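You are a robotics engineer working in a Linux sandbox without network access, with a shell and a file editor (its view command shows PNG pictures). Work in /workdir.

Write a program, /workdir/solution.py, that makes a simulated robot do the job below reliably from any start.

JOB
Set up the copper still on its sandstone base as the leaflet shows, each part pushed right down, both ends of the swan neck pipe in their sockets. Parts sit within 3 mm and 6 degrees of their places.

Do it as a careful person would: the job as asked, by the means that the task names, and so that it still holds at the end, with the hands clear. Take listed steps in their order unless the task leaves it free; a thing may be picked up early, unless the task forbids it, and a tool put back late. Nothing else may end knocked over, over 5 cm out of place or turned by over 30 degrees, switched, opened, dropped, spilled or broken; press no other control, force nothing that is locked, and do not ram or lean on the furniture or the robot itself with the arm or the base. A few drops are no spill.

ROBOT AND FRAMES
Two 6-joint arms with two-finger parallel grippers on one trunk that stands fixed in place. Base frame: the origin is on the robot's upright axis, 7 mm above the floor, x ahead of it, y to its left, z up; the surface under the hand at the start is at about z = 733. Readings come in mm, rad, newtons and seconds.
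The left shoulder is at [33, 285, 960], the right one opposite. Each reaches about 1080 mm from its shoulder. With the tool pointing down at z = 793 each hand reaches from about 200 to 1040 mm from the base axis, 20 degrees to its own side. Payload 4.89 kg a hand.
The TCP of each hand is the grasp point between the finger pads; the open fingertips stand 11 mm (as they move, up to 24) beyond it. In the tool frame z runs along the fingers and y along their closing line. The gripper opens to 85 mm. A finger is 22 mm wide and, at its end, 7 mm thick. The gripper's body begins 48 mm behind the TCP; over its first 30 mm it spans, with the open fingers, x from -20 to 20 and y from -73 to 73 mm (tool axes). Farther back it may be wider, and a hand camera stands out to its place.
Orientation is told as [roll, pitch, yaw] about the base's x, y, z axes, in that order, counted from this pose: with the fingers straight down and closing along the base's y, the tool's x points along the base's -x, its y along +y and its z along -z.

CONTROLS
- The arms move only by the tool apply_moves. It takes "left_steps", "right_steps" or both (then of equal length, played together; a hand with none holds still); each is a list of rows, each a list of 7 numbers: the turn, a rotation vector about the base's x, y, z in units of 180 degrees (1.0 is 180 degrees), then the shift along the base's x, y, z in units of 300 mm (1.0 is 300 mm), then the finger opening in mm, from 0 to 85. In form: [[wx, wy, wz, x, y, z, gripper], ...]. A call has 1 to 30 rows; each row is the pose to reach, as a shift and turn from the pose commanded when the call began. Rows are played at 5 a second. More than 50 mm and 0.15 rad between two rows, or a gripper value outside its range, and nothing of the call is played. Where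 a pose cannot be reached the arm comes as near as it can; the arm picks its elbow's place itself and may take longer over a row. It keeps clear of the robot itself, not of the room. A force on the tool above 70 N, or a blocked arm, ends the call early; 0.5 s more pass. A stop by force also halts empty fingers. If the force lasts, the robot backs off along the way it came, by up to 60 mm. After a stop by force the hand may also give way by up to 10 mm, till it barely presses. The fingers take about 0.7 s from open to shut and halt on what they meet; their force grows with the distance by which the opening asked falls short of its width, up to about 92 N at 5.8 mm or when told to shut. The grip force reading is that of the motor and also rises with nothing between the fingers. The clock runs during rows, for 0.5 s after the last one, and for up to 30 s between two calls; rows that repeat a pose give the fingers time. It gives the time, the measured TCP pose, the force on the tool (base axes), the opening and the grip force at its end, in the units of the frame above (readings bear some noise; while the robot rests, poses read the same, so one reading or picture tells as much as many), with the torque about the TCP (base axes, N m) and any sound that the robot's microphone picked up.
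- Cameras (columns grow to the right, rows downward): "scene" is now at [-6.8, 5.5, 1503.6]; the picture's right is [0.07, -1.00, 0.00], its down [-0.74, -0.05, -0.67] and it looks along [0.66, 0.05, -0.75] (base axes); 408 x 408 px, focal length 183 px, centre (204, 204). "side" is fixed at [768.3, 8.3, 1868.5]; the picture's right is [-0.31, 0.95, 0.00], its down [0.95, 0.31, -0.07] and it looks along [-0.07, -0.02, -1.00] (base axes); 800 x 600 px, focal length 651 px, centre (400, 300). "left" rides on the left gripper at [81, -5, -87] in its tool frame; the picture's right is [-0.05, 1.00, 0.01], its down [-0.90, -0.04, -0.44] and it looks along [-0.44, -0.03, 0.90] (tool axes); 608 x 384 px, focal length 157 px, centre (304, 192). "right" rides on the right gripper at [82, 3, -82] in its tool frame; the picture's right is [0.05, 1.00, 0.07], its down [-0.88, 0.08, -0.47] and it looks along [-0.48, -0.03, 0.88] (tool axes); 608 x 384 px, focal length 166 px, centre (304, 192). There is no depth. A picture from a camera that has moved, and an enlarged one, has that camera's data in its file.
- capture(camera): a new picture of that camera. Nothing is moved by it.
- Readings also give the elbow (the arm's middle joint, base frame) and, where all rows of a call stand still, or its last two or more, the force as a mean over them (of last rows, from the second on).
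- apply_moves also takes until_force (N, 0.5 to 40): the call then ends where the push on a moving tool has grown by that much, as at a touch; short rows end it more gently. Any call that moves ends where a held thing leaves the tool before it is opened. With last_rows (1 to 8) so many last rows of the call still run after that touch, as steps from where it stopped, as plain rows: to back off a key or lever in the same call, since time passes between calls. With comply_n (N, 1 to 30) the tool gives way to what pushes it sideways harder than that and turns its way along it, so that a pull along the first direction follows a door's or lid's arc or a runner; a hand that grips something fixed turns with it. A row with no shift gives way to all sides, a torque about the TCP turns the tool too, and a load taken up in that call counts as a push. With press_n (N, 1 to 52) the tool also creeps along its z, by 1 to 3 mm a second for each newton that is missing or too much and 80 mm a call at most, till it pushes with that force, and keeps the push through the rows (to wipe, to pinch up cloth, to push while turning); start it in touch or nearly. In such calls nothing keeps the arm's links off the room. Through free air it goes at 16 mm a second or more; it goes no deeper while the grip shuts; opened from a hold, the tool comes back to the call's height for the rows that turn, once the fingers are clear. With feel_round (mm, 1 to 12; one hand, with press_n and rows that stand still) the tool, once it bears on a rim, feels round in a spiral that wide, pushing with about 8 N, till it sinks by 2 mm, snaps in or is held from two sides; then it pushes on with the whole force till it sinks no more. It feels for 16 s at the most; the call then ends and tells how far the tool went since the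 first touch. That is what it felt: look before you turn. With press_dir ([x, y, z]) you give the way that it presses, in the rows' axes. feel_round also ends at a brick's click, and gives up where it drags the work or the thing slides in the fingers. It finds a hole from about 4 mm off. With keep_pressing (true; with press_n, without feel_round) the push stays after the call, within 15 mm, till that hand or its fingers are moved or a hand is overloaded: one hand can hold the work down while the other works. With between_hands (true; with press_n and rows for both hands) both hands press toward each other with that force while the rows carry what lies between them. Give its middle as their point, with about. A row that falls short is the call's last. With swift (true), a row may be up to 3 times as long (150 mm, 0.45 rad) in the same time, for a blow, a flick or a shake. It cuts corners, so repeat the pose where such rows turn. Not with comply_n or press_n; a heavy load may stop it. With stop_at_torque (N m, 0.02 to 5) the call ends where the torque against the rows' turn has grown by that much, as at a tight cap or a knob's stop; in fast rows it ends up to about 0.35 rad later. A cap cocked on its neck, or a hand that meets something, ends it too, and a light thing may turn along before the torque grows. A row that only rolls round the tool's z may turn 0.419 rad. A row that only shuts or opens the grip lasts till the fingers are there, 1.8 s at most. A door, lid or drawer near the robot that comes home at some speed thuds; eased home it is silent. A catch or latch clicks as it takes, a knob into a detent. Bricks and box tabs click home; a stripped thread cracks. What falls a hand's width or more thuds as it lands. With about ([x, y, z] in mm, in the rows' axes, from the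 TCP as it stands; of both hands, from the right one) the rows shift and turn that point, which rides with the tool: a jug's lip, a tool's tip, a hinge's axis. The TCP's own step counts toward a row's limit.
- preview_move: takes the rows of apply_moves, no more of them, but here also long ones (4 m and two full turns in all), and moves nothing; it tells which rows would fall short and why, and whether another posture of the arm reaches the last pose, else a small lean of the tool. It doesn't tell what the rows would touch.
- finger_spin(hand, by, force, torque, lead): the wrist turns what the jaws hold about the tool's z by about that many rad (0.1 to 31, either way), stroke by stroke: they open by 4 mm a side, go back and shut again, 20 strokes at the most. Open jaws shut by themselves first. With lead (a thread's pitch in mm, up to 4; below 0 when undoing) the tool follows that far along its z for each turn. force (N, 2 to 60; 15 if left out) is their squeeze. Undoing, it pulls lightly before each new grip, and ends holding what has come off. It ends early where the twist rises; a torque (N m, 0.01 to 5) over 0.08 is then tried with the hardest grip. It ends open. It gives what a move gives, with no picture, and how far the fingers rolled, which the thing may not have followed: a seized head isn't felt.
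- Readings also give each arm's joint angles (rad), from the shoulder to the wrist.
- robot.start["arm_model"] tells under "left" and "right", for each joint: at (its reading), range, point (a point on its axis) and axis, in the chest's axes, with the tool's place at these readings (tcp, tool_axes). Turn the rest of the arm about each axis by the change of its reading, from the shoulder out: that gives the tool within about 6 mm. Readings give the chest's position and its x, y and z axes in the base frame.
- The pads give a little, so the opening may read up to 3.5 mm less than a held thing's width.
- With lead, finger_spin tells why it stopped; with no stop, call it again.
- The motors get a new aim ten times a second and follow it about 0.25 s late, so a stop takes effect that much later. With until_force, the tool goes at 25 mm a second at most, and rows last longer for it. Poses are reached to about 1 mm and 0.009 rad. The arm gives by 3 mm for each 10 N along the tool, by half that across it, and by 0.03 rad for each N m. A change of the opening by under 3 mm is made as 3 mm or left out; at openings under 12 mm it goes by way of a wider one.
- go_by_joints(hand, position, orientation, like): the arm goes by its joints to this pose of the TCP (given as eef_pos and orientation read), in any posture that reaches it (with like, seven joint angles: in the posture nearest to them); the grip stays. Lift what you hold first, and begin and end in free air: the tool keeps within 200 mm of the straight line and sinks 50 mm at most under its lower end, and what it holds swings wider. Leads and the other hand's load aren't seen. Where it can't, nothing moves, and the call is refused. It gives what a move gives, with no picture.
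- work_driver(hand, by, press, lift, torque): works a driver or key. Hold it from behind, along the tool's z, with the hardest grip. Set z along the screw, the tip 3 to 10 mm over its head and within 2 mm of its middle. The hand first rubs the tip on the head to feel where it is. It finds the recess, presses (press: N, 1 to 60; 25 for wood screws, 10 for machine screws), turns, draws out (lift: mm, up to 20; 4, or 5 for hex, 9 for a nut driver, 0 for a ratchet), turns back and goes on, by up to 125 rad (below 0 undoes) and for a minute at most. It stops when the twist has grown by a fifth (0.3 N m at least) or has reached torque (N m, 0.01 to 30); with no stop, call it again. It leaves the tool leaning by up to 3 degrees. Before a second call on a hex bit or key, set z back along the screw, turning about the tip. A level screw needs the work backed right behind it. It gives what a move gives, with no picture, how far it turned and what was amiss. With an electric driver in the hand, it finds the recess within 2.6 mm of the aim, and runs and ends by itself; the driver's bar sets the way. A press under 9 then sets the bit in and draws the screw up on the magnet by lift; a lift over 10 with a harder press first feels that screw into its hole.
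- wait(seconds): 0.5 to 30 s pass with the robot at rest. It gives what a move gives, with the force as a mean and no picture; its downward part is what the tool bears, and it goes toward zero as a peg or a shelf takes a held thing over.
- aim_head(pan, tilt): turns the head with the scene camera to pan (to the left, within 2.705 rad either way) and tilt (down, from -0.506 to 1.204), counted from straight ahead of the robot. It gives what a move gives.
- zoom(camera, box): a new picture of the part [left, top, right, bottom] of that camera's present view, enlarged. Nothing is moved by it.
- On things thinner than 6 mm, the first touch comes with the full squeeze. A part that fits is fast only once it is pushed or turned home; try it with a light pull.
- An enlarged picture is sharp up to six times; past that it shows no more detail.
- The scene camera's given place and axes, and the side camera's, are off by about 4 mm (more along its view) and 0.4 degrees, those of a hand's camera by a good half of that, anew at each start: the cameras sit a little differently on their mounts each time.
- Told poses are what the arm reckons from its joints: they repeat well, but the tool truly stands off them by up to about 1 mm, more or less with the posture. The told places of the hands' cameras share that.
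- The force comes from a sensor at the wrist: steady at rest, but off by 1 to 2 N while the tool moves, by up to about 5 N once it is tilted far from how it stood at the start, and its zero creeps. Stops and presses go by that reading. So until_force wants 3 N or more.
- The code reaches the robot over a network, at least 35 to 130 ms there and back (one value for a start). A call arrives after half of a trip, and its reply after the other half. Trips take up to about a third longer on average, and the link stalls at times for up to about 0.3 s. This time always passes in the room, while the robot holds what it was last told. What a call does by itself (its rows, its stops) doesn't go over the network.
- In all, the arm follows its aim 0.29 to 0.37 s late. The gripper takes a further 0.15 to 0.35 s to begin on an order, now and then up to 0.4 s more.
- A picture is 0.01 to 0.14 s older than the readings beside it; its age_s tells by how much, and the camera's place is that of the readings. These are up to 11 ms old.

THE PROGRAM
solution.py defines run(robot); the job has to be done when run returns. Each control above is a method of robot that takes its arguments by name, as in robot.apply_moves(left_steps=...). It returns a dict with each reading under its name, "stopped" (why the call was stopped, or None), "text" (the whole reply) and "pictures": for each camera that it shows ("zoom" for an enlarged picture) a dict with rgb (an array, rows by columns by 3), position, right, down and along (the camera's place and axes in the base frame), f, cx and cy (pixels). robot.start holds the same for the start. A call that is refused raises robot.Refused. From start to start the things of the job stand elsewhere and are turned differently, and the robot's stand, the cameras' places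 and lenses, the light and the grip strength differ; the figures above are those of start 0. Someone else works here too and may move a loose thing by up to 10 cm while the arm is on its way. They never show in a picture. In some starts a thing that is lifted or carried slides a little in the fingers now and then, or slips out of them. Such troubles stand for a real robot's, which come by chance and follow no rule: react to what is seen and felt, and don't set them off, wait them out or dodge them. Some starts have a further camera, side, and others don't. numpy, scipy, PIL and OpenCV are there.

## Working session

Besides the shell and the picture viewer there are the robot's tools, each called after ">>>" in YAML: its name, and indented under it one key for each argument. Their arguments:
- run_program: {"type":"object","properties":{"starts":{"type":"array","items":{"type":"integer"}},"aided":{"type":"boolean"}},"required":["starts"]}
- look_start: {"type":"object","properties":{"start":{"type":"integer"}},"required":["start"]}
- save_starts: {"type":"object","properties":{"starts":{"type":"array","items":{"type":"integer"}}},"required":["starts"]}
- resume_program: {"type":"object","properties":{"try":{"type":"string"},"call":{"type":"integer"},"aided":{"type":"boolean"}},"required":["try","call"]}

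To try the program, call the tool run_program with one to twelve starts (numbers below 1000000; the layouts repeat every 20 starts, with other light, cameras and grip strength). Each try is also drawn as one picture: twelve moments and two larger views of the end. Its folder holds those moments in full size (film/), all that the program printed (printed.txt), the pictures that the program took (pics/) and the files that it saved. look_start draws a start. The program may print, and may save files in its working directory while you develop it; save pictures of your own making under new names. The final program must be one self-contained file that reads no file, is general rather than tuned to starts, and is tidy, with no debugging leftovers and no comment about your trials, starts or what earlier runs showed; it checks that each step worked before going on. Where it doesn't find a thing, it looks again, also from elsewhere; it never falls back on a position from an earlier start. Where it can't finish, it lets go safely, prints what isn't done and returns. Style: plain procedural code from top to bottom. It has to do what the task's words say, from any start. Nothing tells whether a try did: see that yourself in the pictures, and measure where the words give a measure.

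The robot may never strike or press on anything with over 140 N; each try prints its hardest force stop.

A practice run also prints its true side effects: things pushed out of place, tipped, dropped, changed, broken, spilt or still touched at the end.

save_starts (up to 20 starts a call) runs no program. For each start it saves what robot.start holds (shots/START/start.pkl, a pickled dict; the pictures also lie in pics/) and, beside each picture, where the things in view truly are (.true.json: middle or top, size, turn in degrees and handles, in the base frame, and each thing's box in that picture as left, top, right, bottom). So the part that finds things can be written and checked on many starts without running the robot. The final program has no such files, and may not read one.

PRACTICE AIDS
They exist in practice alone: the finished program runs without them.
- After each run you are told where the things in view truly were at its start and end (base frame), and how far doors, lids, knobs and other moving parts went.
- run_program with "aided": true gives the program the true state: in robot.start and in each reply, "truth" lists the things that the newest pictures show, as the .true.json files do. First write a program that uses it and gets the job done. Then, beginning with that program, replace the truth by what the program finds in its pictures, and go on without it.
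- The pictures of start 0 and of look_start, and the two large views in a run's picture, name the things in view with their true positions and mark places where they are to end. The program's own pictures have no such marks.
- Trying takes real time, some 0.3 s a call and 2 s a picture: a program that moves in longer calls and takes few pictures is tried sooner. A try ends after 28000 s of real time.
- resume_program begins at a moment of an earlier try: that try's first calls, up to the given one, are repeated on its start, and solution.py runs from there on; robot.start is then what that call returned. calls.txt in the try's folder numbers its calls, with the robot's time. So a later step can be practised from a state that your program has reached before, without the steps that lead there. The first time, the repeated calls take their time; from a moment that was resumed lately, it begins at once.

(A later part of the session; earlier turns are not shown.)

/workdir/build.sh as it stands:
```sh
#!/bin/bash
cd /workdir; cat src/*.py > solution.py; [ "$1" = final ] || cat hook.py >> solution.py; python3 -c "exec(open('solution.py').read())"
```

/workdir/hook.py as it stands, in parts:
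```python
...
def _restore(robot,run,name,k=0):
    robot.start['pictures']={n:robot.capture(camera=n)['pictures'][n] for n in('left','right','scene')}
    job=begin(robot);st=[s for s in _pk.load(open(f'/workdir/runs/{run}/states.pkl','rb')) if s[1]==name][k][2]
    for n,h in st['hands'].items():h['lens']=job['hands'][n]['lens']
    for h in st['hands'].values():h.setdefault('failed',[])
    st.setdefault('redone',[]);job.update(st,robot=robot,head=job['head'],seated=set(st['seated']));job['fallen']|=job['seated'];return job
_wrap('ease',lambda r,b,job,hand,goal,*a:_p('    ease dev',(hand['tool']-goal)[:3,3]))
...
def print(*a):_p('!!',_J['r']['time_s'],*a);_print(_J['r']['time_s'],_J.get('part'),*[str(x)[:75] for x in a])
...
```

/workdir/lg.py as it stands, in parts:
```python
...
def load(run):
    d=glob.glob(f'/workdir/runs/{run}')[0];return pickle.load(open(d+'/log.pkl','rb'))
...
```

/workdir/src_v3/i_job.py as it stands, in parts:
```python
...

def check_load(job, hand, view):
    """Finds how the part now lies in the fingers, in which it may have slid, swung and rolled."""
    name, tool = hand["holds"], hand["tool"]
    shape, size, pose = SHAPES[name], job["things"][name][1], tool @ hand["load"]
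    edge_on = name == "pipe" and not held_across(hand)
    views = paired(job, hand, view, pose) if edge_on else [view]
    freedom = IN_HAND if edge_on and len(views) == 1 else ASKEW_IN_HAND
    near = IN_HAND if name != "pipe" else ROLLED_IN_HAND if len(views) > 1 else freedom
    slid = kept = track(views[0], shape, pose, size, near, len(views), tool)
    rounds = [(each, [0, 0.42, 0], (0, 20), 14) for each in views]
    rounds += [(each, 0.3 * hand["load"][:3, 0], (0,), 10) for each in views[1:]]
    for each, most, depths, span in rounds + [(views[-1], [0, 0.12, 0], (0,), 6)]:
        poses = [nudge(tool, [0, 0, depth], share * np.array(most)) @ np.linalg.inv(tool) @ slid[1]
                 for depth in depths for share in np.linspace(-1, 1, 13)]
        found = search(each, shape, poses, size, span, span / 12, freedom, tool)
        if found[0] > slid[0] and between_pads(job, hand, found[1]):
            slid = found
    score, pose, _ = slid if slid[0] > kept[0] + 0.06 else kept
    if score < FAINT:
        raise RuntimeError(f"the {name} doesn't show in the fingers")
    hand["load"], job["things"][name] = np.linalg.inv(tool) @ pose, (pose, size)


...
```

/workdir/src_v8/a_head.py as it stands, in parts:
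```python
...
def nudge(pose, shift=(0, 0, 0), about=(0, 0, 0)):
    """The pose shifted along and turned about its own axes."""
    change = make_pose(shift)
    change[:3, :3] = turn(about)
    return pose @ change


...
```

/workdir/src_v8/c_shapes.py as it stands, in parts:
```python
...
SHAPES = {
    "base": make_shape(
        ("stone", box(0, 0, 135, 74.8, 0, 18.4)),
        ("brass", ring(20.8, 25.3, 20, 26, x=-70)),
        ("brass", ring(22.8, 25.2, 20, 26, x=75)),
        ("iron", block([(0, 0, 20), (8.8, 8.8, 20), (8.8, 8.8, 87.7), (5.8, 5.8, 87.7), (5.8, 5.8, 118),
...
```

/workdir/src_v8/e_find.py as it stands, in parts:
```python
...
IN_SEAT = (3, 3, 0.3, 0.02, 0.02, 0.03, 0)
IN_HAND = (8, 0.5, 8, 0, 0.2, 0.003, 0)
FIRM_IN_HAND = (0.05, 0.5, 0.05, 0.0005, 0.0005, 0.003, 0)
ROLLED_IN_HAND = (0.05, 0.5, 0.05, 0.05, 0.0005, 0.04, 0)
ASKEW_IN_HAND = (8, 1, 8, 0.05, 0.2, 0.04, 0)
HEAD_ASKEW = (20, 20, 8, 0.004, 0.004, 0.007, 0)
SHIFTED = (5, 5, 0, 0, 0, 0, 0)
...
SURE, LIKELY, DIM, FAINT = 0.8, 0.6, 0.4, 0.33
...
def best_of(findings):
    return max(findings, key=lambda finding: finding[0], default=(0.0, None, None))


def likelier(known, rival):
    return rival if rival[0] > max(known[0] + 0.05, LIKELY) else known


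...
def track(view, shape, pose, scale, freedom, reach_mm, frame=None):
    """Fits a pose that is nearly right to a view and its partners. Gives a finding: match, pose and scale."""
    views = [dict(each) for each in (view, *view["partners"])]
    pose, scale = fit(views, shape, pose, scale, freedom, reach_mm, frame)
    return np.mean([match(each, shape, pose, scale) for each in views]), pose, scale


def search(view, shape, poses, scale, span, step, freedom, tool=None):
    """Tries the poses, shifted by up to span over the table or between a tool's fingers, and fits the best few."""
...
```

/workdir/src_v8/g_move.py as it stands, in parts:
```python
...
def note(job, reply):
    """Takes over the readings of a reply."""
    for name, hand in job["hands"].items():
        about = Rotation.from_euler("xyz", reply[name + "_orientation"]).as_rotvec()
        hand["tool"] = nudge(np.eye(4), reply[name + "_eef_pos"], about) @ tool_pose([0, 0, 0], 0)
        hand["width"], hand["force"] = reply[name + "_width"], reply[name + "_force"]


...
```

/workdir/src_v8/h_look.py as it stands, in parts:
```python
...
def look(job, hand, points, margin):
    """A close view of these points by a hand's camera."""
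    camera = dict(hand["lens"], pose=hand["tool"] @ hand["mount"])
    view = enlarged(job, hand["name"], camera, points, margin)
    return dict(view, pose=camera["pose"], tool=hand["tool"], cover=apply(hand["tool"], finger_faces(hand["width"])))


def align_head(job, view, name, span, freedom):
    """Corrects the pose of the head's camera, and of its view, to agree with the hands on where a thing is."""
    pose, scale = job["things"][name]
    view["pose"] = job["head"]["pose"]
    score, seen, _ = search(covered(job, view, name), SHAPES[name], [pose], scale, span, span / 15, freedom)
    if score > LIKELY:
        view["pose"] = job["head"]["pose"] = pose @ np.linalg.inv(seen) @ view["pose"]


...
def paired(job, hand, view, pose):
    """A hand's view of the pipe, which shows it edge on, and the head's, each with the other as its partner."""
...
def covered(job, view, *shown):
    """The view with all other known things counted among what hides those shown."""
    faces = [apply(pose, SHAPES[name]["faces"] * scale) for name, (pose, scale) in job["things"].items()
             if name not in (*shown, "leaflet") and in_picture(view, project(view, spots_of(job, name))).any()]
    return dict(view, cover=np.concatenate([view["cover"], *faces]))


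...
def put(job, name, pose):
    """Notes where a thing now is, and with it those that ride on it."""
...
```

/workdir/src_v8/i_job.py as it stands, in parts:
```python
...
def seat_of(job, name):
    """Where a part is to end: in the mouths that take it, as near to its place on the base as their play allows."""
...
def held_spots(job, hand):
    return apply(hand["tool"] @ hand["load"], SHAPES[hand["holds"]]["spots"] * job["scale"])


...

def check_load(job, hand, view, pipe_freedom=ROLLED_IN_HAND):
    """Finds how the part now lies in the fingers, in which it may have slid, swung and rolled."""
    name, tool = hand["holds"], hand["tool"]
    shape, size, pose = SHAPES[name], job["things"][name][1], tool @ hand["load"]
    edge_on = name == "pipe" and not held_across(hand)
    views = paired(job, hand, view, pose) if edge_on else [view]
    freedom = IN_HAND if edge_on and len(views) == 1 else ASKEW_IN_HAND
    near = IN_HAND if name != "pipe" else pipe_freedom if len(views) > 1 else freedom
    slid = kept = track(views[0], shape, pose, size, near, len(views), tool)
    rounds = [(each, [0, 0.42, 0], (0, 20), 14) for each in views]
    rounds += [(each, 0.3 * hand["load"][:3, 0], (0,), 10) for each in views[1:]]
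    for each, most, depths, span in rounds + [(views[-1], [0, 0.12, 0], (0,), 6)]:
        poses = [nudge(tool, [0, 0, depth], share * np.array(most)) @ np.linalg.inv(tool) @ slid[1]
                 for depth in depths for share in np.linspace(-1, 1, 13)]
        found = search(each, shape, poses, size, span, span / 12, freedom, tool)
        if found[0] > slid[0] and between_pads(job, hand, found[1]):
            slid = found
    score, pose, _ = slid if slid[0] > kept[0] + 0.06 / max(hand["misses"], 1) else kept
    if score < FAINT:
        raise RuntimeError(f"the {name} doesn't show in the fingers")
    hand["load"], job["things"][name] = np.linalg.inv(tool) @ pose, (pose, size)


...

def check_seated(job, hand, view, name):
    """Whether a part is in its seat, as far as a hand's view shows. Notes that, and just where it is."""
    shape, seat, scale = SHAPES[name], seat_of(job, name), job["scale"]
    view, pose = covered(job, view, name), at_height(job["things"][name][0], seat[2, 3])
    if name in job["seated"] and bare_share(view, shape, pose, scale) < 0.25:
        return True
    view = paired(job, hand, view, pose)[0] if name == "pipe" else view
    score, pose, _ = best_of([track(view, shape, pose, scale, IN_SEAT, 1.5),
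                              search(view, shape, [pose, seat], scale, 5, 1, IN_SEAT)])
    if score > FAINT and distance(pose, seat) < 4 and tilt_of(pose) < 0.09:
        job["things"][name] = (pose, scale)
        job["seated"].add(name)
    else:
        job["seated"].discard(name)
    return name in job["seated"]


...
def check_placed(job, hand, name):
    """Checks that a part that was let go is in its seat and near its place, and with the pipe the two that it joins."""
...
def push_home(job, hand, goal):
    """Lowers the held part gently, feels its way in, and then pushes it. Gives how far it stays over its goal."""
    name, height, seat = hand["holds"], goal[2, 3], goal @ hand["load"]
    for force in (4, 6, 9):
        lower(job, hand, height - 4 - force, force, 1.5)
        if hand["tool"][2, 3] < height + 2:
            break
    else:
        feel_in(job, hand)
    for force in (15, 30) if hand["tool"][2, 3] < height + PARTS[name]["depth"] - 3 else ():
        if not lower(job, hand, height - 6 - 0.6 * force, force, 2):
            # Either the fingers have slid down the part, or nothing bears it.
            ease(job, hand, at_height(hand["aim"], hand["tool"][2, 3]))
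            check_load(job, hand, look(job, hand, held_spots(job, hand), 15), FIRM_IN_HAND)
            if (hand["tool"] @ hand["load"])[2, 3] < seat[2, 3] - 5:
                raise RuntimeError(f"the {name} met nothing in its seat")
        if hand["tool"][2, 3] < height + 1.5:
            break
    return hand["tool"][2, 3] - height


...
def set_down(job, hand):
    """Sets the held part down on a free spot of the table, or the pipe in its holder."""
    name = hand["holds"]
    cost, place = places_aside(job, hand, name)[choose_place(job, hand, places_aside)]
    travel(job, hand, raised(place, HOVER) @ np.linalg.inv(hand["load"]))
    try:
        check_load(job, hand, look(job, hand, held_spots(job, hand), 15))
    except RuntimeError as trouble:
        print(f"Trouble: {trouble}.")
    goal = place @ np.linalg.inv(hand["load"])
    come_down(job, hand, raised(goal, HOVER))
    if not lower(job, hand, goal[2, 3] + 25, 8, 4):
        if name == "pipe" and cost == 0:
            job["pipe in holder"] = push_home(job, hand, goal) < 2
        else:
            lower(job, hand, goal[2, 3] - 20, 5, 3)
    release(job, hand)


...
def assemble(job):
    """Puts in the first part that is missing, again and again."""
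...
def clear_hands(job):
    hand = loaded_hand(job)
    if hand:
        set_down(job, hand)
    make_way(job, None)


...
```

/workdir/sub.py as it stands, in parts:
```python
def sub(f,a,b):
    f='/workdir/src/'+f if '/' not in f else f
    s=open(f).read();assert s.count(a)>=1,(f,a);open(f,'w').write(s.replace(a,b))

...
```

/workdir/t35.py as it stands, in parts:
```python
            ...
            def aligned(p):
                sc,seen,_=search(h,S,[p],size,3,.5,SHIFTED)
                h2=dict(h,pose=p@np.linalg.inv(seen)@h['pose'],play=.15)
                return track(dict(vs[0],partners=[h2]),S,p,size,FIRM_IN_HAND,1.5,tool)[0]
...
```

```bash
cd /workdir; grep -h -B1 "SEATED pipe True" runs/0[2-5]*/trace.txt | grep "check_seated pipe" | awk '{print $4}' | sort | head -12 | tr '\n' ' '
python3 - <<'E'
from sub import *
sub('h_look.py','''def align_head(job, view, name, span, freedom):
    """Corrects the pose of the head's camera, and of its view, to agree with the hands on where a thing is."""
    pose, scale = job["things"][name]
    view["pose"] = job["head"]["pose"]
    score, seen, _ = search(covered(job, view, name), SHAPES[name], [pose], scale, span, span / 15, freedom)
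    if score > LIKELY:
        view["pose"] = job["head"]["pose"] = pose @ np.linalg.inv(seen) @ view["pose"]
''','''def aligned(view, shape, pose, scale, span, freedom):
    """The view with its camera's pose corrected by up to span, so that it shows a shape just at this pose."""
    score, seen, _ = search(view, shape, [pose], scale, span, max(span / 15, 0.5), freedom)
    return dict(view, pose=pose @ np.linalg.inv(seen) @ view["pose"]) if score > LIKELY else view


def align_head(job, view, name, span, freedom):
    """Corrects the pose of the head's camera, and of its view, to agree with the hands on where a thing is."""
    bare = dict(covered(job, view, name), pose=job["head"]["pose"])
    view["pose"] = job["head"]["pose"] = aligned(bare, SHAPES[name], *job["things"][name], span, freedom)["pose"]
''')
sub('e_find.py','''ROLLED_IN_HAND = (0.05, 0.5, 0.05, 0.05, 0.0005, 0.04, 0)
''','')
sub('i_job.py','def check_load(job, hand, view, pipe_freedom=ROLLED_IN_HAND):','def check_load(job, hand, view):')
sub('i_job.py','''    near = IN_HAND if name != "pipe" else pipe_freedom if len(views) > 1 else freedom
    slid = kept = track(views[0], shape, pose, size, near, len(views), tool)
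''','''    near = IN_HAND if name != "pipe" else FIRM_IN_HAND if len(views) > 1 else freedom
    partners = [aligned(each, shape, pose, size, 3, SHIFTED) for each in views[0]["partners"]]
    slid = kept = track(dict(views[0], partners=partners), shape, pose, size, near, len(views), tool)
''')
sub('i_job.py','kept[0] + 0.06 / max(hand["misses"], 1) else kept','kept[0] + 0.06 / max(hand["misses"], len(views)) else kept')
sub('i_job.py','''            check_load(job, hand, look(job, hand, held_spots(job, hand), 15), FIRM_IN_HAND)
            if (hand''','''            check_load(job, hand, look(job, hand, held_spots(job, hand), 15))
            if (hand''')
sub('i_job.py','''    check_load(job, hand, look(job, hand, held_spots(job, hand), 15), FIRM_IN_HAND)
''','''    check_load(job, hand, look(job, hand, held_spots(job, hand), 15))
''')
sub('i_job.py','''def check_seated(job, hand, view, name):''','''def pipe_beside(job, short, top, long):
    """The pipe's pose when its short end, its top and its long end stand this far beside their seat."""
    points = np.array([[-72.5, 52], [0, 82.6], [72.5, 0]]) * job["scale"]
    yaw, lean, aside = np.linalg.solve(np.c_[points, np.ones(3)], [short, top, long])
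    return nudge(seat_of(job, "pipe"), [0, aside, 0], [-lean, 0, yaw])


def find_in_sockets(job, hand, view):
    """Looks for the pipe with both ends in their sockets. That is no match if it shows better with one beside."""
    shape, scale, sides = SHAPES["pipe"], job["scale"], (-13, 0, 13)
    views = paired(job, hand, view, seat_of(job, "pipe"))
    inside = [pipe_beside(job, 0, top, 0) for top in np.linspace(-6, 6, 9)]
    outside = [pipe_beside(job, a, top, b) for a in sides for b in sides for top in range(-12, 13, 3) if a or b]
    found = best_of(track(views[0], shape, pose, scale, IN_SEAT, 1.2) for pose in inside)
    rival = best_of(search(each, shape, outside, scale, 3, 1, IN_SEAT) for each in views)
    if likelier(found, rival) is rival:
        put(job, "pipe", rival[1])
    return found if found[0] > max(rival[0] - 0.05, DIM + 0.1) else best_of([])


def check_seated(job, hand, view, name):''')
sub('i_job.py','''    view = paired(job, hand, view, pose)[0] if name == "pipe" else view
    score, pose, _ = best_of([track(view, shape, pose, scale, IN_SEAT, 1.5),
                              search(view, shape, [pose, seat], scale, 5, 1, IN_SEAT)])
''','''    score, pose, _ = find_in_sockets(job, hand, view) if name == "pipe" else best_of(
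        [track(view, shape, pose, scale, IN_SEAT, 1.5), search(view, shape, [pose, seat], scale, 5, 1, IN_SEAT)])
''')
E
grep -n "FIRM_IN_HAND\|ROLLED" src/*.py; cat ex9.py | head -70; cat exb.sh; grep -n "41[0-9]\.\|42[0-9]\." runs/051_start315/calls.txt | head -20; python3 - <<'E'
import pickle
for s in pickle.load(open('/workdir/runs/051_start315/states.pkl','rb')):print(s[0],s[1],end='; ')
E
```

```text
0.53 0.69 0.71 0.71 0.72 0.72 0.73 0.73 0.74 0.74 0.74 0.75 src/e_find.py:18:FIRM_IN_HAND = (0.05, 0.5, 0.05, 0.0005, 0.0005, 0.003, 0)
src/i_job.py:298:    near = IN_HAND if name != "pipe" else FIRM_IN_HAND if len(views) > 1 else freedom

_travel=travel;_rng=None;_dropped=set()
def travel(job,hand,goal):
    global _rng
    name=hand['holds']
    if name and _sys._getframe(1).f_code.co_name=='insert' and name not in _dropped:
        _dropped.add(name)
        if _rng is None:_rng=np.random.default_rng(int(job["things"]["base"][0][0,3]*1000)+SEED)
        if _rng.random()<PROB and name in WHICH:
            way=route(job,hand,goal);n=len(way)
            far=[i for i,p in enumerate(way) if np.linalg.norm((p-job['things']['base'][0])[:2,3])>NEAR]
            k=max(int(_rng.integers(1,max(len(far),2)))-2,0);k=min(k,24);start=hand['aim'];way=way[:k+4]
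            rows=[[*turn_between(start,p)/np.pi,*(p-start)[:3,3]/300,0 if i<k else min(hand['held_width']+25,85)] for i,p in enumerate(way)]
            note(job,job['robot'].apply_moves(**{hand['name']+'_steps':np.array(rows).tolist()}));hand['aim']=way[-1]
            job['robot'].wait(seconds=1)
            T=[(t['centre'],t['tilt']) for t in job['robot'].capture(camera='scene')['truth'] if name in t['name'] and 'holder' not in t['name']]
            raise RuntimeError(f'DROP {T}')
    _travel(job,hand,goal)
def _resumed(robot):
    job=_restore(robot,RUN,NAME,K);n=0
    while NAME not in job['seated'] and n<8:
        n+=1;job['attempts'][NAME]=n
        try:install(job,next(p for p in PARTS if p not in job['seated']))
        except RuntimeError as e:print('Trouble',e)
    clear_hands(job);print(len(job['seated']),NAME in job['seated'])
#!/bin/bash
# exb.sh exN.py "python tail"
cd /workdir; ./build.sh; cat $1 >> solution.py; echo "$2" >> solution.py
217:217 412.1 s apply_moves
218:218 414.0 s apply_moves
219:219 414.1 s zoom
220:220 416.7 s apply_moves
221:221 419.3 s apply_moves
222:222 421.1 s apply_moves
223:223 421.2 s zoom
224:224 421.4 s zoom
225:225 423.6 s apply_moves
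226:226 423.8 s zoom
227:227 423.9 s zoom
228:228 425.9 s apply_moves
229:229 426.0 s zoom
230:230 426.2 s zoom
231:231 429.7 s apply_moves
232:232 429.9 s capture
50.0 burner; 89.5 stove; 125.3 pot; 158.8 column; 195.0 dome; 227.4 flask; 267.3 bracket; 325.3 cooler; 360.7 pipe; 
```

```bash
cd /workdir; cat > ex12.py <<'E'

def _run(robot):
    job=_restore(robot,'051_start315','pipe',0);note(job,robot.start)
    for h in job['hands'].values():h['aim']=h['tool'];h['opening']=h['width']
    job['pipe in holder']=False;job['fallen'].add('pipe');job['things']['pipe']=(seat_of(job,'pipe'),job['scale']);_J['part']='pipe'
    try:check_placed(job,job['hands']['right'],'pipe')
    except RuntimeError as e:print('Trouble',e)
    assemble(job);clear_hands(job);print(len(job['seated']))
E
./exb.sh ex12.py ""
```

```text
(no output)
```

>>> resume_program:
  try: "051_start315"
  call: 222
  aided: true

```text
start 315: the program crashed; ended at 423 s after 7 calls; force stops 0; side effects: none; picture: runs/052_start315/film.png
truly, at the start (base frame, mm): sandstone still base middle [563.0, -12.0, 810.0], turned -118.0 degrees; brass spirit burner middle [590.0, -374.0, 768.0], turned 49.0 degrees; iron stove drum middle [865.0, -210.0, 777.0], turned -96.0 degrees; copper still pot middle [689.0, 412.0, 786.0], turned 179.0 degrees; brass herb column middle [612.0, -268.0, 768.0], turned -65.0 degrees; copper onion dome middle [758.0, -18.0, 778.0], turned -114.0 degrees; blue scent flask middle [776.0, 199.0, 779.0], turned -138.0 degrees; iron ring bracket middle [415.0, -209.0, 760.0], turned 71.0 degrees; copper cooler drum middle [518.0, 255.0, 793.0], turned 164.0 degrees; copper swan neck pipe middle [745.0, -187.0, 813.0], turned -104.0 degrees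; pipe holder middle [745.0, -187.0, 788.0], turned -104.0 degrees; leaflet middle [999.0, 225.0, 887.0], turned -91.0 degrees
truly, at the end (base frame, mm): sandstone still base middle [559.0, -9.0, 810.0], turned -119.0 degrees; brass spirit burner middle [595.0, 56.0, 790.0], turned 80.0 degrees; iron stove drum middle [595.0, 56.0, 798.0], turned -83.0 degrees; copper still pot middle [594.0, 56.0, 859.0], turned 142.0 degrees; brass herb column middle [593.0, 56.0, 910.0], turned -32.0 degrees; copper onion dome middle [593.0, 55.0, 952.0], turned -82.0 degrees; blue scent flask middle [521.0, -79.0, 800.0], turned -117.0 degrees; iron ring bracket middle [535.0, -87.0, 852.0], turned -119.0 degrees; copper cooler drum middle [520.0, -79.0, 882.0], turned 134.0 degrees; copper swan neck pipe middle [551.0, -8.0, 966.0], turned -122.0 degrees; pipe holder middle [745.0, -187.0, 788.0], turned -104.0 degrees
cpu 1
Traceback (most recent call last):
  File "solution.py", line 1752, in run
    _run(robot)
    ~~~~^^^^^^^
  File "solution.py", line 1761, in _run
    try:check_placed(job,job['hands']['right'],'pipe')
        ~~~~~~~~~~~~^^^^^^^^^^^^^^^^^^^^^^^^^^^^^^^^^^
  File "solution.py", line 1458, in check_placed
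    if not check_seated(job, hand, look(job, hand, spots_of(job, name), 20), name):
           ~~~~~~~~~~~~^^^^^^^^^^^^^^^^^^^^^^^^^^^^^^^^^^^^^^^^^^^^^^^^^^^^^^^^^^^
  File "solution.py", line 1688, in g
    r=f(*a,**k);after(r,before,*a,**k);return r
  File "solution.py", line 1428, in check_seated
    score, pose, _ = find_in_sockets(job, hand, view) if name == "pipe" else best_of(
                     ~~~~~~~~~~~~~~~^^^^^^^^^^^^^^^^^
  File "solution.py", line 1412, in find_in_sockets
    views = paired(job, hand, view, seat_of(job, "pipe"))
  File "solution.py", line 775, in paired
    other = covered(job, head_close_up(job, hand, apply(pose, SHAPES["pipe"]["spots"] * job["scale"])), "pipe")
                         ~~~~~~~~~~~~~^^^^^^^^^^^^^^^^^^^^^^^^^^^^^^^^^^^^^^^^^^^^^^^^^^^^^^^^^^^^^^^^
  File "solution.py", line 1688, in g
    r=f(*a,**k);after(r,before,*a,**k);return r
  File "solution.py", line 765, in head_close_up
    view = enlarged(job, "scene", job["head"], points, 60)
  File "solution.py", line 739, in enlarged
    return make_view(balanced(job["robot"].zoom(camera=name, box=frame)["pictures"]["zoom"], camera["gains"]))
                                                                                             ~~~~~~^^^^^^^^^
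KeyError: 'gains'
```

```bash
cd /workdir; python3 - <<'E'
s=open('hook.py').read()
s=s.replace("st.setdefault('redone',[]);","job['head']['gains']=np.ones(3);hc=[e for e in _pk.load(open(f'/workdir/runs/{run}/log.pkl','rb')) if e['tag']=='headclose'];job['head']['pose']=hc[0]['pose'] if hc else job['head']['pose']\n    ")
open('hook.py','w').write(s)
E
./exb.sh ex12.py ""
```

```text
(no output)
```

>>> resume_program:
  try: "051_start315"
  call: 222
  aided: true

```text
start 315: the program ran to its end; ended at 474 s after 38 calls; force stops 0; side effects: none; picture: runs/053_start315/film.png
truly, at the start (base frame, mm): sandstone still base middle [563.0, -12.0, 810.0], turned -118.0 degrees; brass spirit burner middle [590.0, -374.0, 768.0], turned 49.0 degrees; iron stove drum middle [865.0, -210.0, 777.0], turned -96.0 degrees; copper still pot middle [689.0, 412.0, 786.0], turned 179.0 degrees; brass herb column middle [612.0, -268.0, 768.0], turned -65.0 degrees; copper onion dome middle [758.0, -18.0, 778.0], turned -114.0 degrees; blue scent flask middle [776.0, 199.0, 779.0], turned -138.0 degrees; iron ring bracket middle [415.0, -209.0, 760.0], turned 71.0 degrees; copper cooler drum middle [518.0, 255.0, 793.0], turned 164.0 degrees; copper swan neck pipe middle [745.0, -187.0, 813.0], turned -104.0 degrees; pipe holder middle [745.0, -187.0, 788.0], turned -104.0 degrees; leaflet middle [999.0, 225.0, 887.0], turned -91.0 degrees
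truly, at the end (base frame, mm): sandstone still base middle [559.0, -9.0, 810.0], turned -119.0 degrees; iron stove drum middle [595.0, 56.0, 798.0], turned -83.0 degrees; copper still pot middle [594.0, 56.0, 859.0], turned 142.0 degrees; brass herb column middle [594.0, 56.0, 910.0], turned -32.0 degrees; copper onion dome middle [594.0, 55.0, 952.0], turned -82.0 degrees; blue scent flask middle [521.0, -79.0, 800.0], turned -117.0 degrees; iron ring bracket middle [535.0, -87.0, 852.0], turned -119.0 degrees; copper cooler drum middle [520.0, -79.0, 882.0], turned 134.0 degrees; copper swan neck pipe middle [556.0, -12.0, 966.0], turned -120.0 degrees
421.1 pipe Trouble the pipe doesn't sit right
473.5 pipe 9
ENDS stov 1.0/0 pot 1.0/0 colu 0.9/0 dome 0.5/0 flas 0.9/0 brac 0.6/2 cool 0.7/2 pipe 1.5/2
cpu 18
```

```bash
cd /workdir; ./build.sh; rm -rf src_v9; cp -r src src_v9
```

```text
(no output)
```

>>> run_program:
  starts: [315,306,312,167,316,302,319,310,321,324]
  aided: true

```text
start 315: the program ran to its end; ended at 389 s after 228 calls; force stops 0; side effects: none; picture: runs/054_start315/film.png
truly, at the start (base frame, mm): sandstone still base middle [563.0, -12.0, 810.0], turned -118.0 degrees; brass spirit burner middle [590.0, -374.0, 768.0], turned 49.0 degrees; iron stove drum middle [865.0, -210.0, 777.0], turned -96.0 degrees; copper still pot middle [689.0, 412.0, 786.0], turned 179.0 degrees; brass herb column middle [612.0, -268.0, 768.0], turned -65.0 degrees; copper onion dome middle [758.0, -18.0, 778.0], turned -114.0 degrees; blue scent flask middle [776.0, 199.0, 779.0], turned -138.0 degrees; iron ring bracket middle [415.0, -209.0, 760.0], turned 71.0 degrees; copper cooler drum middle [518.0, 255.0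, 793.0], turned 164.0 degrees; copper swan neck pipe middle [745.0, -187.0, 813.0], turned -104.0 degrees; pipe holder middle [745.0, -187.0, 788.0], turned -104.0 degrees; leaflet middle [999.0, 225.0, 887.0], turned -91.0 degrees
truly, at the end (base frame, mm): sandstone still base middle [590.0, -70.0, 810.0], turned -118.0 degrees; brass spirit burner middle [626.0, -4.0, 790.0], turned 82.0 degrees; iron stove drum middle [625.0, -4.0, 798.0], turned -77.0 degrees; copper still pot middle [625.0, -5.0, 859.0], turned 136.0 degrees; brass herb column middle [626.0, -5.0, 910.0], turned -36.0 degrees; copper onion dome middle [626.0, -5.0, 952.0], turned -111.0 degrees; blue scent flask middle [553.0, -140.0, 800.0], turned -119.0 degrees; iron ring bracket middle [568.0, -147.0, 852.0], turned -118.0 degrees; copper cooler drum middle [553.0, -139.0, 882.0], turned 129.0 degrees; copper swan neck pipe middle [588.0, -72.0, 966.0], turned -119.0 degrees
389.0 pipe The still is set up.
ENDS burn 1.8/0 stov 1.0/0 pot 0.8/0 colu 1.7/0 dome 1.7/0 flas 0.8/0 brac 0.5/2 cool 0.4/2 pipe 0.7/2
cpu 53

start 306: the program ran to its end; ended at 413 s after 254 calls; force stops 0; side effects: none; picture: runs/054_start306/film.png
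truly, at the start (base frame, mm): sandstone still base middle [784.0, -88.0, 812.0], turned -83.0 degrees; brass spirit burner middle [559.0, -84.0, 771.0], turned -1.0 degrees; iron stove drum middle [655.0, -238.0, 779.0], turned 30.0 degrees; copper still pot middle [610.0, -339.0, 789.0], turned 22.0 degrees; brass herb column middle [716.0, 177.0, 771.0], turned -103.0 degrees; copper onion dome middle [1015.0, -305.0, 780.0], turned -17.0 degrees; blue scent flask middle [622.0, 114.0, 781.0], turned -111.0 degrees; iron ring bracket middle [930.0, -139.0, 762.0], turned -41.0 degrees; copper cooler drum middle [917.0, 91.0, 796.0], turned -2.0 degrees; copper swan neck pipe middle [908.0, -358.0, 816.0], turned -70.0 degrees; leaflet middle [1085.0, 167.0, 873.0], turned -85.0 degrees
truly, at the end (base frame, mm): sandstone still base middle [784.0, -88.0, 812.0], turned -83.0 degrees; brass spirit burner middle [774.0, -14.0, 792.0], turned 6.0 degrees; iron stove drum middle [774.0, -14.0, 801.0], turned 71.0 degrees; copper still pot middle [774.0, -13.0, 863.0], turned 162.0 degrees; brass herb column middle [775.0, -14.0, 914.0], turned 157.0 degrees; copper onion dome middle [775.0, -15.0, 957.0], turned 27.0 degrees; blue scent flask middle [794.0, -167.0, 803.0], turned -7.0 degrees; iron ring bracket middle [811.0, -166.0, 856.0], turned -83.0 degrees; copper cooler drum middle [794.0, -168.0, 886.0], turned -21.0 degrees; copper swan neck pipe middle [784.0, -92.0, 971.0], turned -83.0 degrees
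68.8 burner Trouble: stopped in row 3 (right hand): the held thing left the tool; the c
94.5 stove Trouble: the stove is not between the fingers.
141.3 pot Trouble: stopped in row 5 (right hand): the held thing left the tool; the c
413.2 pipe The still is set up.
ENDS burn 0.3/0 stov 0.8/0 pot 1.0/0 colu 1.0/0 dome 1.5/0 flas 0.8/0 brac 0.9/2 cool 0.7/2 pipe 1.4/1
cpu 59

start 312: the program ran to its end; ended at 375 s after 228 calls; force stops 0; side effects: none; picture: runs/054_start312/film.png
truly, at the start (base frame, mm): sandstone still base middle [793.0, -54.0, 800.0], turned -70.0 degrees; brass spirit burner middle [641.0, 162.0, 763.0], turned 129.0 degrees; iron stove drum middle [987.0, -106.0, 771.0], turned -11.0 degrees; copper still pot middle [792.0, 359.0, 779.0], turned -146.0 degrees; brass herb column middle [608.0, -240.0, 763.0], turned -43.0 degrees; copper onion dome middle [876.0, 311.0, 772.0], turned 74.0 degrees; blue scent flask middle [823.0, 198.0, 773.0], turned 124.0 degrees; iron ring bracket middle [769.0, -256.0, 756.0], turned -71.0 degrees; copper cooler drum middle [711.0, -332.0, 785.0], turned -116.0 degrees; copper swan neck pipe middle [922.0, -321.0, 803.0], turned -115.0 degrees
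truly, at the end (base frame, mm): sandstone still base middle [793.0, -54.0, 800.0], turned -70.0 degrees; brass spirit burner middle [770.0, 8.0, 782.0], turned 120.0 degrees; iron stove drum middle [770.0, 7.0, 790.0], turned 11.0 degrees; copper still pot middle [770.0, 8.0, 844.0], turned 128.0 degrees; brass herb column middle [771.0, 8.0, 889.0], turned -32.0 degrees; copper onion dome middle [771.0, 7.0, 926.0], turned 49.0 degrees; blue scent flask middle [817.0, -120.0, 791.0], turned 69.0 degrees; iron ring bracket middle [832.0, -115.0, 837.0], turned -70.0 degrees; copper cooler drum middle [817.0, -120.0, 864.0], turned -31.0 degrees; copper swan neck pipe middle [793.0, -57.0, 939.0], turned -71.0 degrees
374.8 pipe The still is set up.
ENDS burn 1.1/0 stov 0.6/0 pot 1.1/0 colu 1.3/0 dome 0.7/0 flas 0.5/0 brac 0.9/2 cool 0.4/2 pipe 1.3/2
cpu 48

start 167: the program ran to its end; ended at 367 s after 224 calls; force stops 0; side effects: none; picture: runs/054_start167/film.png
truly, at the start (base frame, mm): sandstone still base middle [727.0, 101.0, 800.0], turned -92.0 degrees; brass spirit burner middle [612.0, 61.0, 759.0], turned 101.0 degrees; iron stove drum middle [675.0, 434.0, 768.0], turned 97.0 degrees; copper still pot middle [602.0, 315.0, 777.0], turned -163.0 degrees; brass herb column middle [778.0, -151.0, 759.0], turned 139.0 degrees; copper onion dome middle [893.0, 230.0, 769.0], turned 26.0 degrees; blue scent flask middle [534.0, -345.0, 770.0], turned 149.0 degrees; iron ring bracket middle [651.0, -192.0, 751.0], turned -138.0 degrees; copper cooler drum middle [772.0, 292.0, 784.0], turned 76.0 degrees; copper swan neck pipe middle [957.0, -152.0, 803.0], turned -117.0 degrees; pipe holder middle [957.0, -152.0, 779.0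], turned -117.0 degrees
truly, at the end (base frame, mm): sandstone still base middle [727.0, 101.0, 800.0], turned -92.0 degrees; brass spirit burner middle [730.0, 174.0, 780.0], turned 113.0 degrees; iron stove drum middle [730.0, 174.0, 789.0], turned 69.0 degrees; copper still pot middle [730.0, 175.0, 849.0], turned -179.0 degrees; brass herb column middle [730.0, 175.0, 899.0], turned 163.0 degrees; copper onion dome middle [730.0, 175.0, 941.0], turned 24.0 degrees; blue scent flask middle [725.0, 23.0, 791.0], turned 117.0 degrees; iron ring bracket middle [741.0, 23.0, 842.0], turned -92.0 degrees; copper cooler drum middle [725.0, 24.0, 872.0], turned 17.0 degrees; copper swan neck pipe middle [726.0, 99.0, 955.0], turned -93.0 degrees
367.3 pipe The still is set up.
ENDS burn 1.0/0 stov 0.9/0 pot 1.2/0 colu 1.2/0 dome 1.1/0 flas 0.6/0 brac 0.7/2 cool 1.1/2 pipe 0.9/2
cpu 49

start 316: the program ran to its end; ended at 502 s after 307 calls; force stops 0; side effects: none; picture: runs/054_start316/film.png
truly, at the start (base frame, mm): sandstone still base middle [527.0, 56.0, 805.0], turned -126.0 degrees; brass spirit burner middle [627.0, 413.0, 765.0], turned -162.0 degrees; iron stove drum middle [749.0, 85.0, 773.0], turned -44.0 degrees; copper still pot middle [446.0, 481.0, 782.0], turned 122.0 degrees; brass herb column middle [346.0, 152.0, 765.0], turned -68.0 degrees; copper onion dome middle [477.0, -151.0, 774.0], turned -136.0 degrees; blue scent flask middle [636.0, -121.0, 775.0], turned 132.0 degrees; iron ring bracket middle [343.0, -187.0, 757.0], turned -85.0 degrees; copper cooler drum middle [661.0, -277.0, 789.0], turned 144.0 degrees; copper swan neck pipe middle [748.0, -104.0, 808.0], turned -119.0 degrees; leaflet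 middle [925.0, 288.0, 878.0], turned -95.0 degrees; pipe holder middle [748.0, -104.0, 784.0], turned -119.0 degrees
truly, at the end (base frame, mm): sandstone still base middle [527.0, 56.0, 805.0], turned -126.0 degrees; brass spirit burner middle [570.0, 114.0, 785.0], turned -133.0 degrees; iron stove drum middle [570.0, 114.0, 794.0], turned -47.0 degrees; copper still pot middle [570.0, 114.0, 853.0], turned 70.0 degrees; brass herb column middle [570.0, 113.0, 902.0], turned -55.0 degrees; copper onion dome middle [570.0, 113.0, 943.0], turned -115.0 degrees; blue scent flask middle [482.0, -5.0, 796.0], turned 84.0 degrees; iron ring bracket middle [495.0, -15.0, 846.0], turned -126.0 degrees; copper cooler drum middle [482.0, -5.0, 875.0], turned 176.0 degrees; copper swan neck pipe middle [525.0, 55.0, 957.0], turned -128.0 degrees
68.1 burner Trouble: stopped in row 7 (left hand): the held thing left the tool; the co
303.6 bracket Trouble: stopped in row 6 (right hand): the held thing left the tool; the c
501.9 pipe The still is set up.
ENDS burn 0.8/0 stov 0.9/0 pot 0.8/0 colu 1.2/0 dome 1.3/0 flas 0.6/0 brac 0.1/2 cool 0.5/2 pipe 1.5/1
cpu 88

start 302: the program ran to its end; ended at 390 s after 231 calls; force stops 0; side effects: none; picture: runs/054_start302/film.png
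truly, at the start (base frame, mm): sandstone still base middle [663.0, 31.0, 796.0], turned 166.0 degrees; brass spirit burner middle [454.0, -10.0, 754.0], turned -142.0 degrees; iron stove drum middle [793.0, 314.0, 762.0], turned 143.0 degrees; copper still pot middle [613.0, 486.0, 772.0], turned -59.0 degrees; brass herb column middle [411.0, 181.0, 754.0], turned -88.0 degrees; copper onion dome middle [674.0, -202.0, 763.0], turned -155.0 degrees; blue scent flask middle [525.0, 262.0, 764.0], turned 34.0 degrees; iron ring bracket middle [586.0, -363.0, 745.0], turned 35.0 degrees; copper cooler drum middle [459.0, -205.0, 779.0], turned 68.0 degrees; copper swan neck pipe middle [813.0, -240.0, 799.0], turned -98.0 degrees; pipe holder middle [813.0, -240.0, 774.0], turned -98.0 degrees
truly, at the end (base frame, mm): sandstone still base middle [663.0, 31.0, 796.0], turned 166.0 degrees; brass spirit burner middle [736.0, 13.0, 775.0], turned -147.0 degrees; iron stove drum middle [735.0, 13.0, 784.0], turned 121.0 degrees; copper still pot middle [735.0, 13.0, 846.0], turned -104.0 degrees; brass herb column middle [735.0, 13.0, 897.0], turned -103.0 degrees; copper onion dome middle [735.0, 12.0, 940.0], turned -95.0 degrees; blue scent flask middle [586.0, 51.0, 786.0], turned -34.0 degrees; iron ring bracket middle [581.0, 34.0, 839.0], turned 166.0 degrees; copper cooler drum middle [586.0, 52.0, 869.0], turned 85.0 degrees; copper swan neck pipe middle [661.0, 33.0, 954.0], turned 164.0 degrees
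68.2 burner Trouble: stopped in row 3 (right hand): the held thing left the tool; the c
389.9 pipe The still is set up.
ENDS burn 1.5/0 stov 0.8/0 pot 0.8/0 colu 0.8/0 dome 0.5/0 flas 0.8/0 brac 0.2/2 cool 1.6/2 pipe 1.9/2
cpu 51

start 319: the program ran to its end; ended at 364 s after 233 calls; force stops 0; side effects: none; picture: runs/054_start319/film.png
truly, at the start (base frame, mm): sandstone still base middle [668.0, -19.0, 806.0], turned -175.0 degrees; brass spirit burner middle [584.0, -320.0, 765.0], turned 159.0 degrees; iron stove drum middle [743.0, 299.0, 774.0], turned -105.0 degrees; copper still pot middle [819.0, 193.0, 783.0], turned 86.0 degrees; brass herb column middle [580.0, -247.0, 765.0], turned 78.0 degrees; copper onion dome middle [731.0, -189.0, 775.0], turned -55.0 degrees; blue scent flask middle [483.0, 133.0, 776.0], turned -126.0 degrees; iron ring bracket middle [496.0, -226.0, 757.0], turned -159.0 degrees; copper cooler drum middle [633.0, 208.0, 790.0], turned 135.0 degrees; copper swan neck pipe middle [863.0, -300.0, 809.0], turned -82.0 degrees; pipe holder middle [863.0, -300.0, 785.0], turned -83.0 degrees
truly, at the end (base frame, mm): sandstone still base middle [668.0, -19.0, 806.0], turned -175.0 degrees; brass spirit burner middle [740.0, -13.0, 786.0], turned 178.0 degrees; iron stove drum middle [740.0, -12.0, 794.0], turned -130.0 degrees; copper still pot middle [739.0, -12.0, 854.0], turned 34.0 degrees; brass herb column middle [740.0, -13.0, 904.0], turned 94.0 degrees; copper onion dome middle [740.0, -14.0, 945.0], turned -6.0 degrees; blue scent flask middle [591.0, -25.0, 796.0], turned -152.0 degrees; iron ring bracket middle [592.0, -42.0, 847.0], turned -175.0 degrees; copper cooler drum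 middle [590.0, -25.0, 876.0], turned 113.0 degrees; copper swan neck pipe middle [665.0, -18.0, 959.0], turned -177.0 degrees
125.0 pot Trouble: the pot is not between the fingers.
364.3 pipe The still is set up.
ENDS burn 0.7/0 stov 1.2/0 pot 1.5/0 colu 0.8/0 dome 1.6/0 flas 1.3/0 brac 1.2/2 cool 1.6/2 pipe 1.4/2
cpu 55

start 310: the program ran to its end; ended at 378 s after 228 calls; force stops 0; side effects: none; picture: runs/054_start310/film.png
truly, at the start (base frame, mm): sandstone still base middle [701.0, 122.0, 805.0], turned -69.0 degrees; brass spirit burner middle [751.0, 485.0, 768.0], turned -53.0 degrees; iron stove drum middle [619.0, -273.0, 776.0], turned -173.0 degrees; copper still pot middle [689.0, -158.0, 784.0], turned 119.0 degrees; brass herb column middle [526.0, -250.0, 768.0], turned 92.0 degrees; copper onion dome middle [743.0, 358.0, 777.0], turned 97.0 degrees; blue scent flask middle [484.0, 129.0, 778.0], turned 148.0 degrees; iron ring bracket middle [575.0, -3.0, 761.0], turned -87.0 degrees; copper cooler drum middle [429.0, 293.0, 790.0], turned 128.0 degrees; copper swan neck pipe middle [916.0, -82.0, 808.0], turned -70.0 degrees; leaflet middle [950.0, 262.0, 887.0], turned -81.0 degrees
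truly, at the end (base frame, mm): sandstone still base middle [701.0, 122.0, 805.0], turned -69.0 degrees; brass spirit burner middle [678.0, 183.0, 787.0], turned -84.0 degrees; iron stove drum middle [678.0, 183.0, 795.0], turned -64.0 degrees; copper still pot middle [678.0, 183.0, 849.0], turned 140.0 degrees; brass herb column middle [678.0, 183.0, 893.0], turned 131.0 degrees; copper onion dome middle [678.0, 182.0, 931.0], turned 75.0 degrees; blue scent flask middle [727.0, 56.0, 796.0], turned 99.0 degrees; iron ring bracket middle [740.0, 62.0, 842.0], turned -69.0 degrees; copper cooler drum middle [726.0, 57.0, 869.0], turned 135.0 degrees; copper swan neck pipe middle [701.0, 119.0, 943.0], turned -70.0 degrees
378.0 pipe The still is set up.
ENDS burn 0.8/0 stov 1.0/0 pot 1.0/0 colu 0.8/0 dome 1.1/0 flas 1.6/0 brac 0.6/2 cool 0.8/2 pipe 1.0/1
cpu 50

start 321: the program ran to its end; ended at 381 s after 228 calls; force stops 0; side effects: none; picture: runs/054_start321/film.png
truly, at the start (base frame, mm): sandstone still base middle [635.0, -2.0, 800.0], turned -76.0 degrees; brass spirit burner middle [554.0, -371.0, 763.0], turned -168.0 degrees; iron stove drum middle [561.0, 223.0, 771.0], turned -82.0 degrees; copper still pot middle [570.0, 414.0, 779.0], turned -95.0 degrees; brass herb column middle [780.0, 122.0, 763.0], turned -11.0 degrees; copper onion dome middle [843.0, -28.0, 772.0], turned 35.0 degrees; blue scent flask middle [479.0, 232.0, 773.0], turned -130.0 degrees; iron ring bracket middle [560.0, -249.0, 756.0], turned 87.0 degrees; copper cooler drum middle [510.0, -98.0, 785.0], turned -2.0 degrees; copper swan neck pipe middle [670.0, -301.0, 803.0], turned -103.0 degrees; pipe holder middle [670.0, -302.0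, 781.0], turned -103.0 degrees
truly, at the end (base frame, mm): sandstone still base middle [637.0, -2.0, 800.0], turned -76.0 degrees; iron stove drum middle [621.0, 61.0, 790.0], turned -69.0 degrees; copper still pot middle [621.0, 61.0, 844.0], turned -130.0 degrees; brass herb column middle [622.0, 62.0, 890.0], turned -25.0 degrees; copper onion dome middle [622.0, 62.0, 927.0], turned 52.0 degrees; blue scent flask middle [654.0, -71.0, 792.0], turned 146.0 degrees; iron ring bracket middle [669.0, -68.0, 838.0], turned -76.0 degrees; copper cooler drum middle [654.0, -71.0, 865.0], turned -1.0 degrees; copper swan neck pipe middle [637.0, -5.0, 940.0], turned -77.0 degrees
380.5 pipe The still is set up.
ENDS burn 0.9/0 stov 0.6/0 pot 0.8/0 colu 0.9/0 dome 0.8/0 flas 0.5/0 brac 1.1/2 cool 0.6/2 pipe 1.1/2
cpu 51

start 324: the program ran to its end; ended at 342 s after 223 calls; force stops 0; side effects: none; picture: runs/054_start324/film.png
truly, at the start (base frame, mm): sandstone still base middle [674.0, 2.0, 793.0], turned -5.0 degrees; brass spirit burner middle [858.0, 279.0, 756.0], turned -122.0 degrees; iron stove drum middle [631.0, 324.0, 764.0], turned 5.0 degrees; copper still pot middle [535.0, 289.0, 772.0], turned 57.0 degrees; brass herb column middle [760.0, 249.0, 756.0], turned -160.0 degrees; copper onion dome middle [716.0, -174.0, 765.0], turned -1.0 degrees; blue scent flask middle [524.0, -291.0, 766.0], turned 146.0 degrees; iron ring bracket middle [962.0, -128.0, 749.0], turned 50.0 degrees; copper cooler drum middle [639.0, -241.0, 779.0], turned 119.0 degrees; copper swan neck pipe middle [786.0, -217.0, 796.0], turned -99.0 degrees; pipe holder middle [786.0, -217.0, 774.0], turned -99.0 degrees
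truly, at the end (base frame, mm): sandstone still base middle [675.0, 1.0, 793.0], turned -5.0 degrees; brass spirit burner middle [610.0, 7.0, 775.0], turned -145.0 degrees; iron stove drum middle [610.0, 7.0, 783.0], turned -19.0 degrees; copper still pot middle [610.0, 7.0, 837.0], turned 29.0 degrees; brass herb column middle [610.0, 8.0, 882.0], turned -177.0 degrees; copper onion dome middle [610.0, 8.0, 920.0], turned 6.0 degrees; blue scent flask middle [745.0, -4.0, 785.0], turned -109.0 degrees; iron ring bracket middle [747.0, 11.0, 831.0], turned -5.0 degrees; copper cooler drum middle [745.0, -4.0, 857.0], turned 131.0 degrees; copper swan neck pipe middle [677.0, 1.0, 932.0], turned -5.0 degrees
342.2 pipe The still is set up.
ENDS burn 0.8/0 stov 0.6/0 pot 0.7/0 colu 1.6/0 dome 1.6/0 flas 1.0/0 brac 1.2/2 cool 1.1/2 pipe 0.7/1
cpu 51
```

```bash
cd /workdir; for d in runs/054_*; do echo -n "$(basename $d): "; awk '/GRIP pipe/{f=1} f' $d/trace.txt | grep -E "find_in_sockets|<genexpr> pipe|FEEL|SEATED pipe|load change|END pipe|HIGH" | sed -E 's/ +/ /g; s/load change \[[^]]*\] \[ ?([-0-9.]+).*/r\1/; s/<genexpr> pipe ([0-9.]+).*/\1/' | tr '\n' '|' | cut -c1-220; echo; done; grep -n "refind base\|FIND base\|with_riders T base" runs/054_start315/trace.txt | head; ./build.sh final; python3 - <<'E'
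import ast,re
s=open('/workdir/solution.py').read()
print(len(s.splitlines()),'lines; long:',[i+1 for i,l in enumerate(s.splitlines()) if len(l)>120])
t=ast.parse(s)
names=[n.name for n in t.body if isinstance(n,ast.FunctionDef)]+[x.id for n in t.body if isinstance(n,ast.Assign) for tg in n.targets for x in ast.walk(tg) if isinstance(x,ast.Name)]
print('unused',[n for n in names if len(re.findall(r'\b'+n+r'\b',s))<2])
for f in [n for n in t.body if isinstance(n,ast.FunctionDef)]:
    used={x.id for x in ast.walk(f) if isinstance(x,ast.Name) and isinstance(x.ctx,ast.Load)}
    st={x.id for x in ast.walk(f) if isinstance(x,ast.Name) and isinstance(x.ctx,ast.Store)}|{a.arg for a in f.args.args}
    if st-used-{'_'}:print(f.name,st-used-{'_'})
print(re.findall(r'.*(?:open\(|truth|pickle|hook|trial |start \d).*',s))
E
```

```text
054_start167:  60 0.91| r-0.| r-0.| HIGH pipe -0.3 345.7| 67 0.69| 67 0.71| SEATED pipe True [ 0.1 -1.7] tilt 0.6|END pipe -0.28 -0.85 -0.04 2 -1.0|

054_start302:  59 0.95| r-0.| r-0.| HIGH pipe 0.9 370.3| 66 0.65| 66 0.70| SEATED pipe True [-0.3 -1.4] tilt 1.6|END pipe -0.44 -1.81 0.46 2 -2.0|

054_start306:  67 0.89| r-0.| r0.| HIGH pipe 0.0 396.2| 74 0.79| 74 0.82| SEATED pipe True [ 0.2 -0.6] tilt 1.1|END pipe 1.25 -0.21 0.46 1 0.0|

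054_start310:  59 0.90| r0.| r-0.| HIGH pipe 0.2 356.8| 66 0.71| 66 0.70| SEATED pipe True [ 0.2 -0.4] tilt 0.9|END pipe 0.31 -0.68 0.69 1 -1.0|

054_start312:  59 0.86| r0.| r-0.| HIGH pipe 0.1 356.8| 66 0.63| 66 0.68| SEATED pipe True [ 0.1 -1.6] tilt 0.5|END pipe 0.2 -0.95 0.91 2 -1.0|

054_start315:  60 0.89| r0.| r0.| HIGH pipe 1.1 373.0| 67 0.69| 67 0.75| SEATED pipe True [-0.9 -1. ] tilt 0.5|END pipe 0.25 -0.51 0.4 2 -1.0|

054_start316:  79 0.93| r0.| r0.| HIGH pipe -0.1 485.5| 86 0.71| 86 0.71| SEATED pipe True [ 0.4 -1.2] tilt 1.5|END pipe -0.26 -0.93 1.16 1 -2.0|

054_start319:  62 0.88| r-0.| r-0.| HIGH pipe -0.4 348.5| 69 0.58| 69 0.58| SEATED pipe True [ 0.6 -1. ] tilt 1.7|END pipe 0.02 -1.24 -0.58 2 -2.0|

054_start321:  59 0.88| r-0.| r0.| HIGH pipe 0.4 362.8| 66 0.68| 66 0.68| SEATED pipe True [-0.6 -1. ] tilt 1.2|END pipe 0.21 -0.92 0.64 2 -1.0|

054_start324:  59 0.94| r0.| r0.| HIGH pipe -0.3 325.8| 66 0.59| 66 0.48| SEATED pipe True [-0.6 -0.5] tilt 0.9|END pipe -0.65 0.21 -0.01 1 0.0|

4:    0 FIND base 0.49 [566.  -23.7 740. ] 0
5:    0 FIND base 0.97 [574.4 -12.1 740. ] 0
6:    0 FIND base 0.97 [575.2 -11.5 740. ] 0
8:    1 refind base 0.12 [-18.3   1.7  -0. ] 0.998
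10:    2 refind base 0.14 [-18.8   1.6  -0. ] 1.000
11:    2 FIND base 0.95 [589.5 -69.7 740. ] 0
13:    3 refind base 0.93 [ 5.7 -0.6 -0. ] 1.012
15:    4 refind base 0.91 [-2.7 -3.1  0. ] 1.015
21:    8 refind base 0.96 [ 0. -2.  0.] 1.012
23:    9 refind base 0.90 [0.6 4.3 0. ] 1.007
1677 lines; long: []
unused ['run']
places_in_seat {'hand'}
places_between {'name'}
cross_grips {'name'}
['    trial = dict(job, things=dict(job["things"]))']
```

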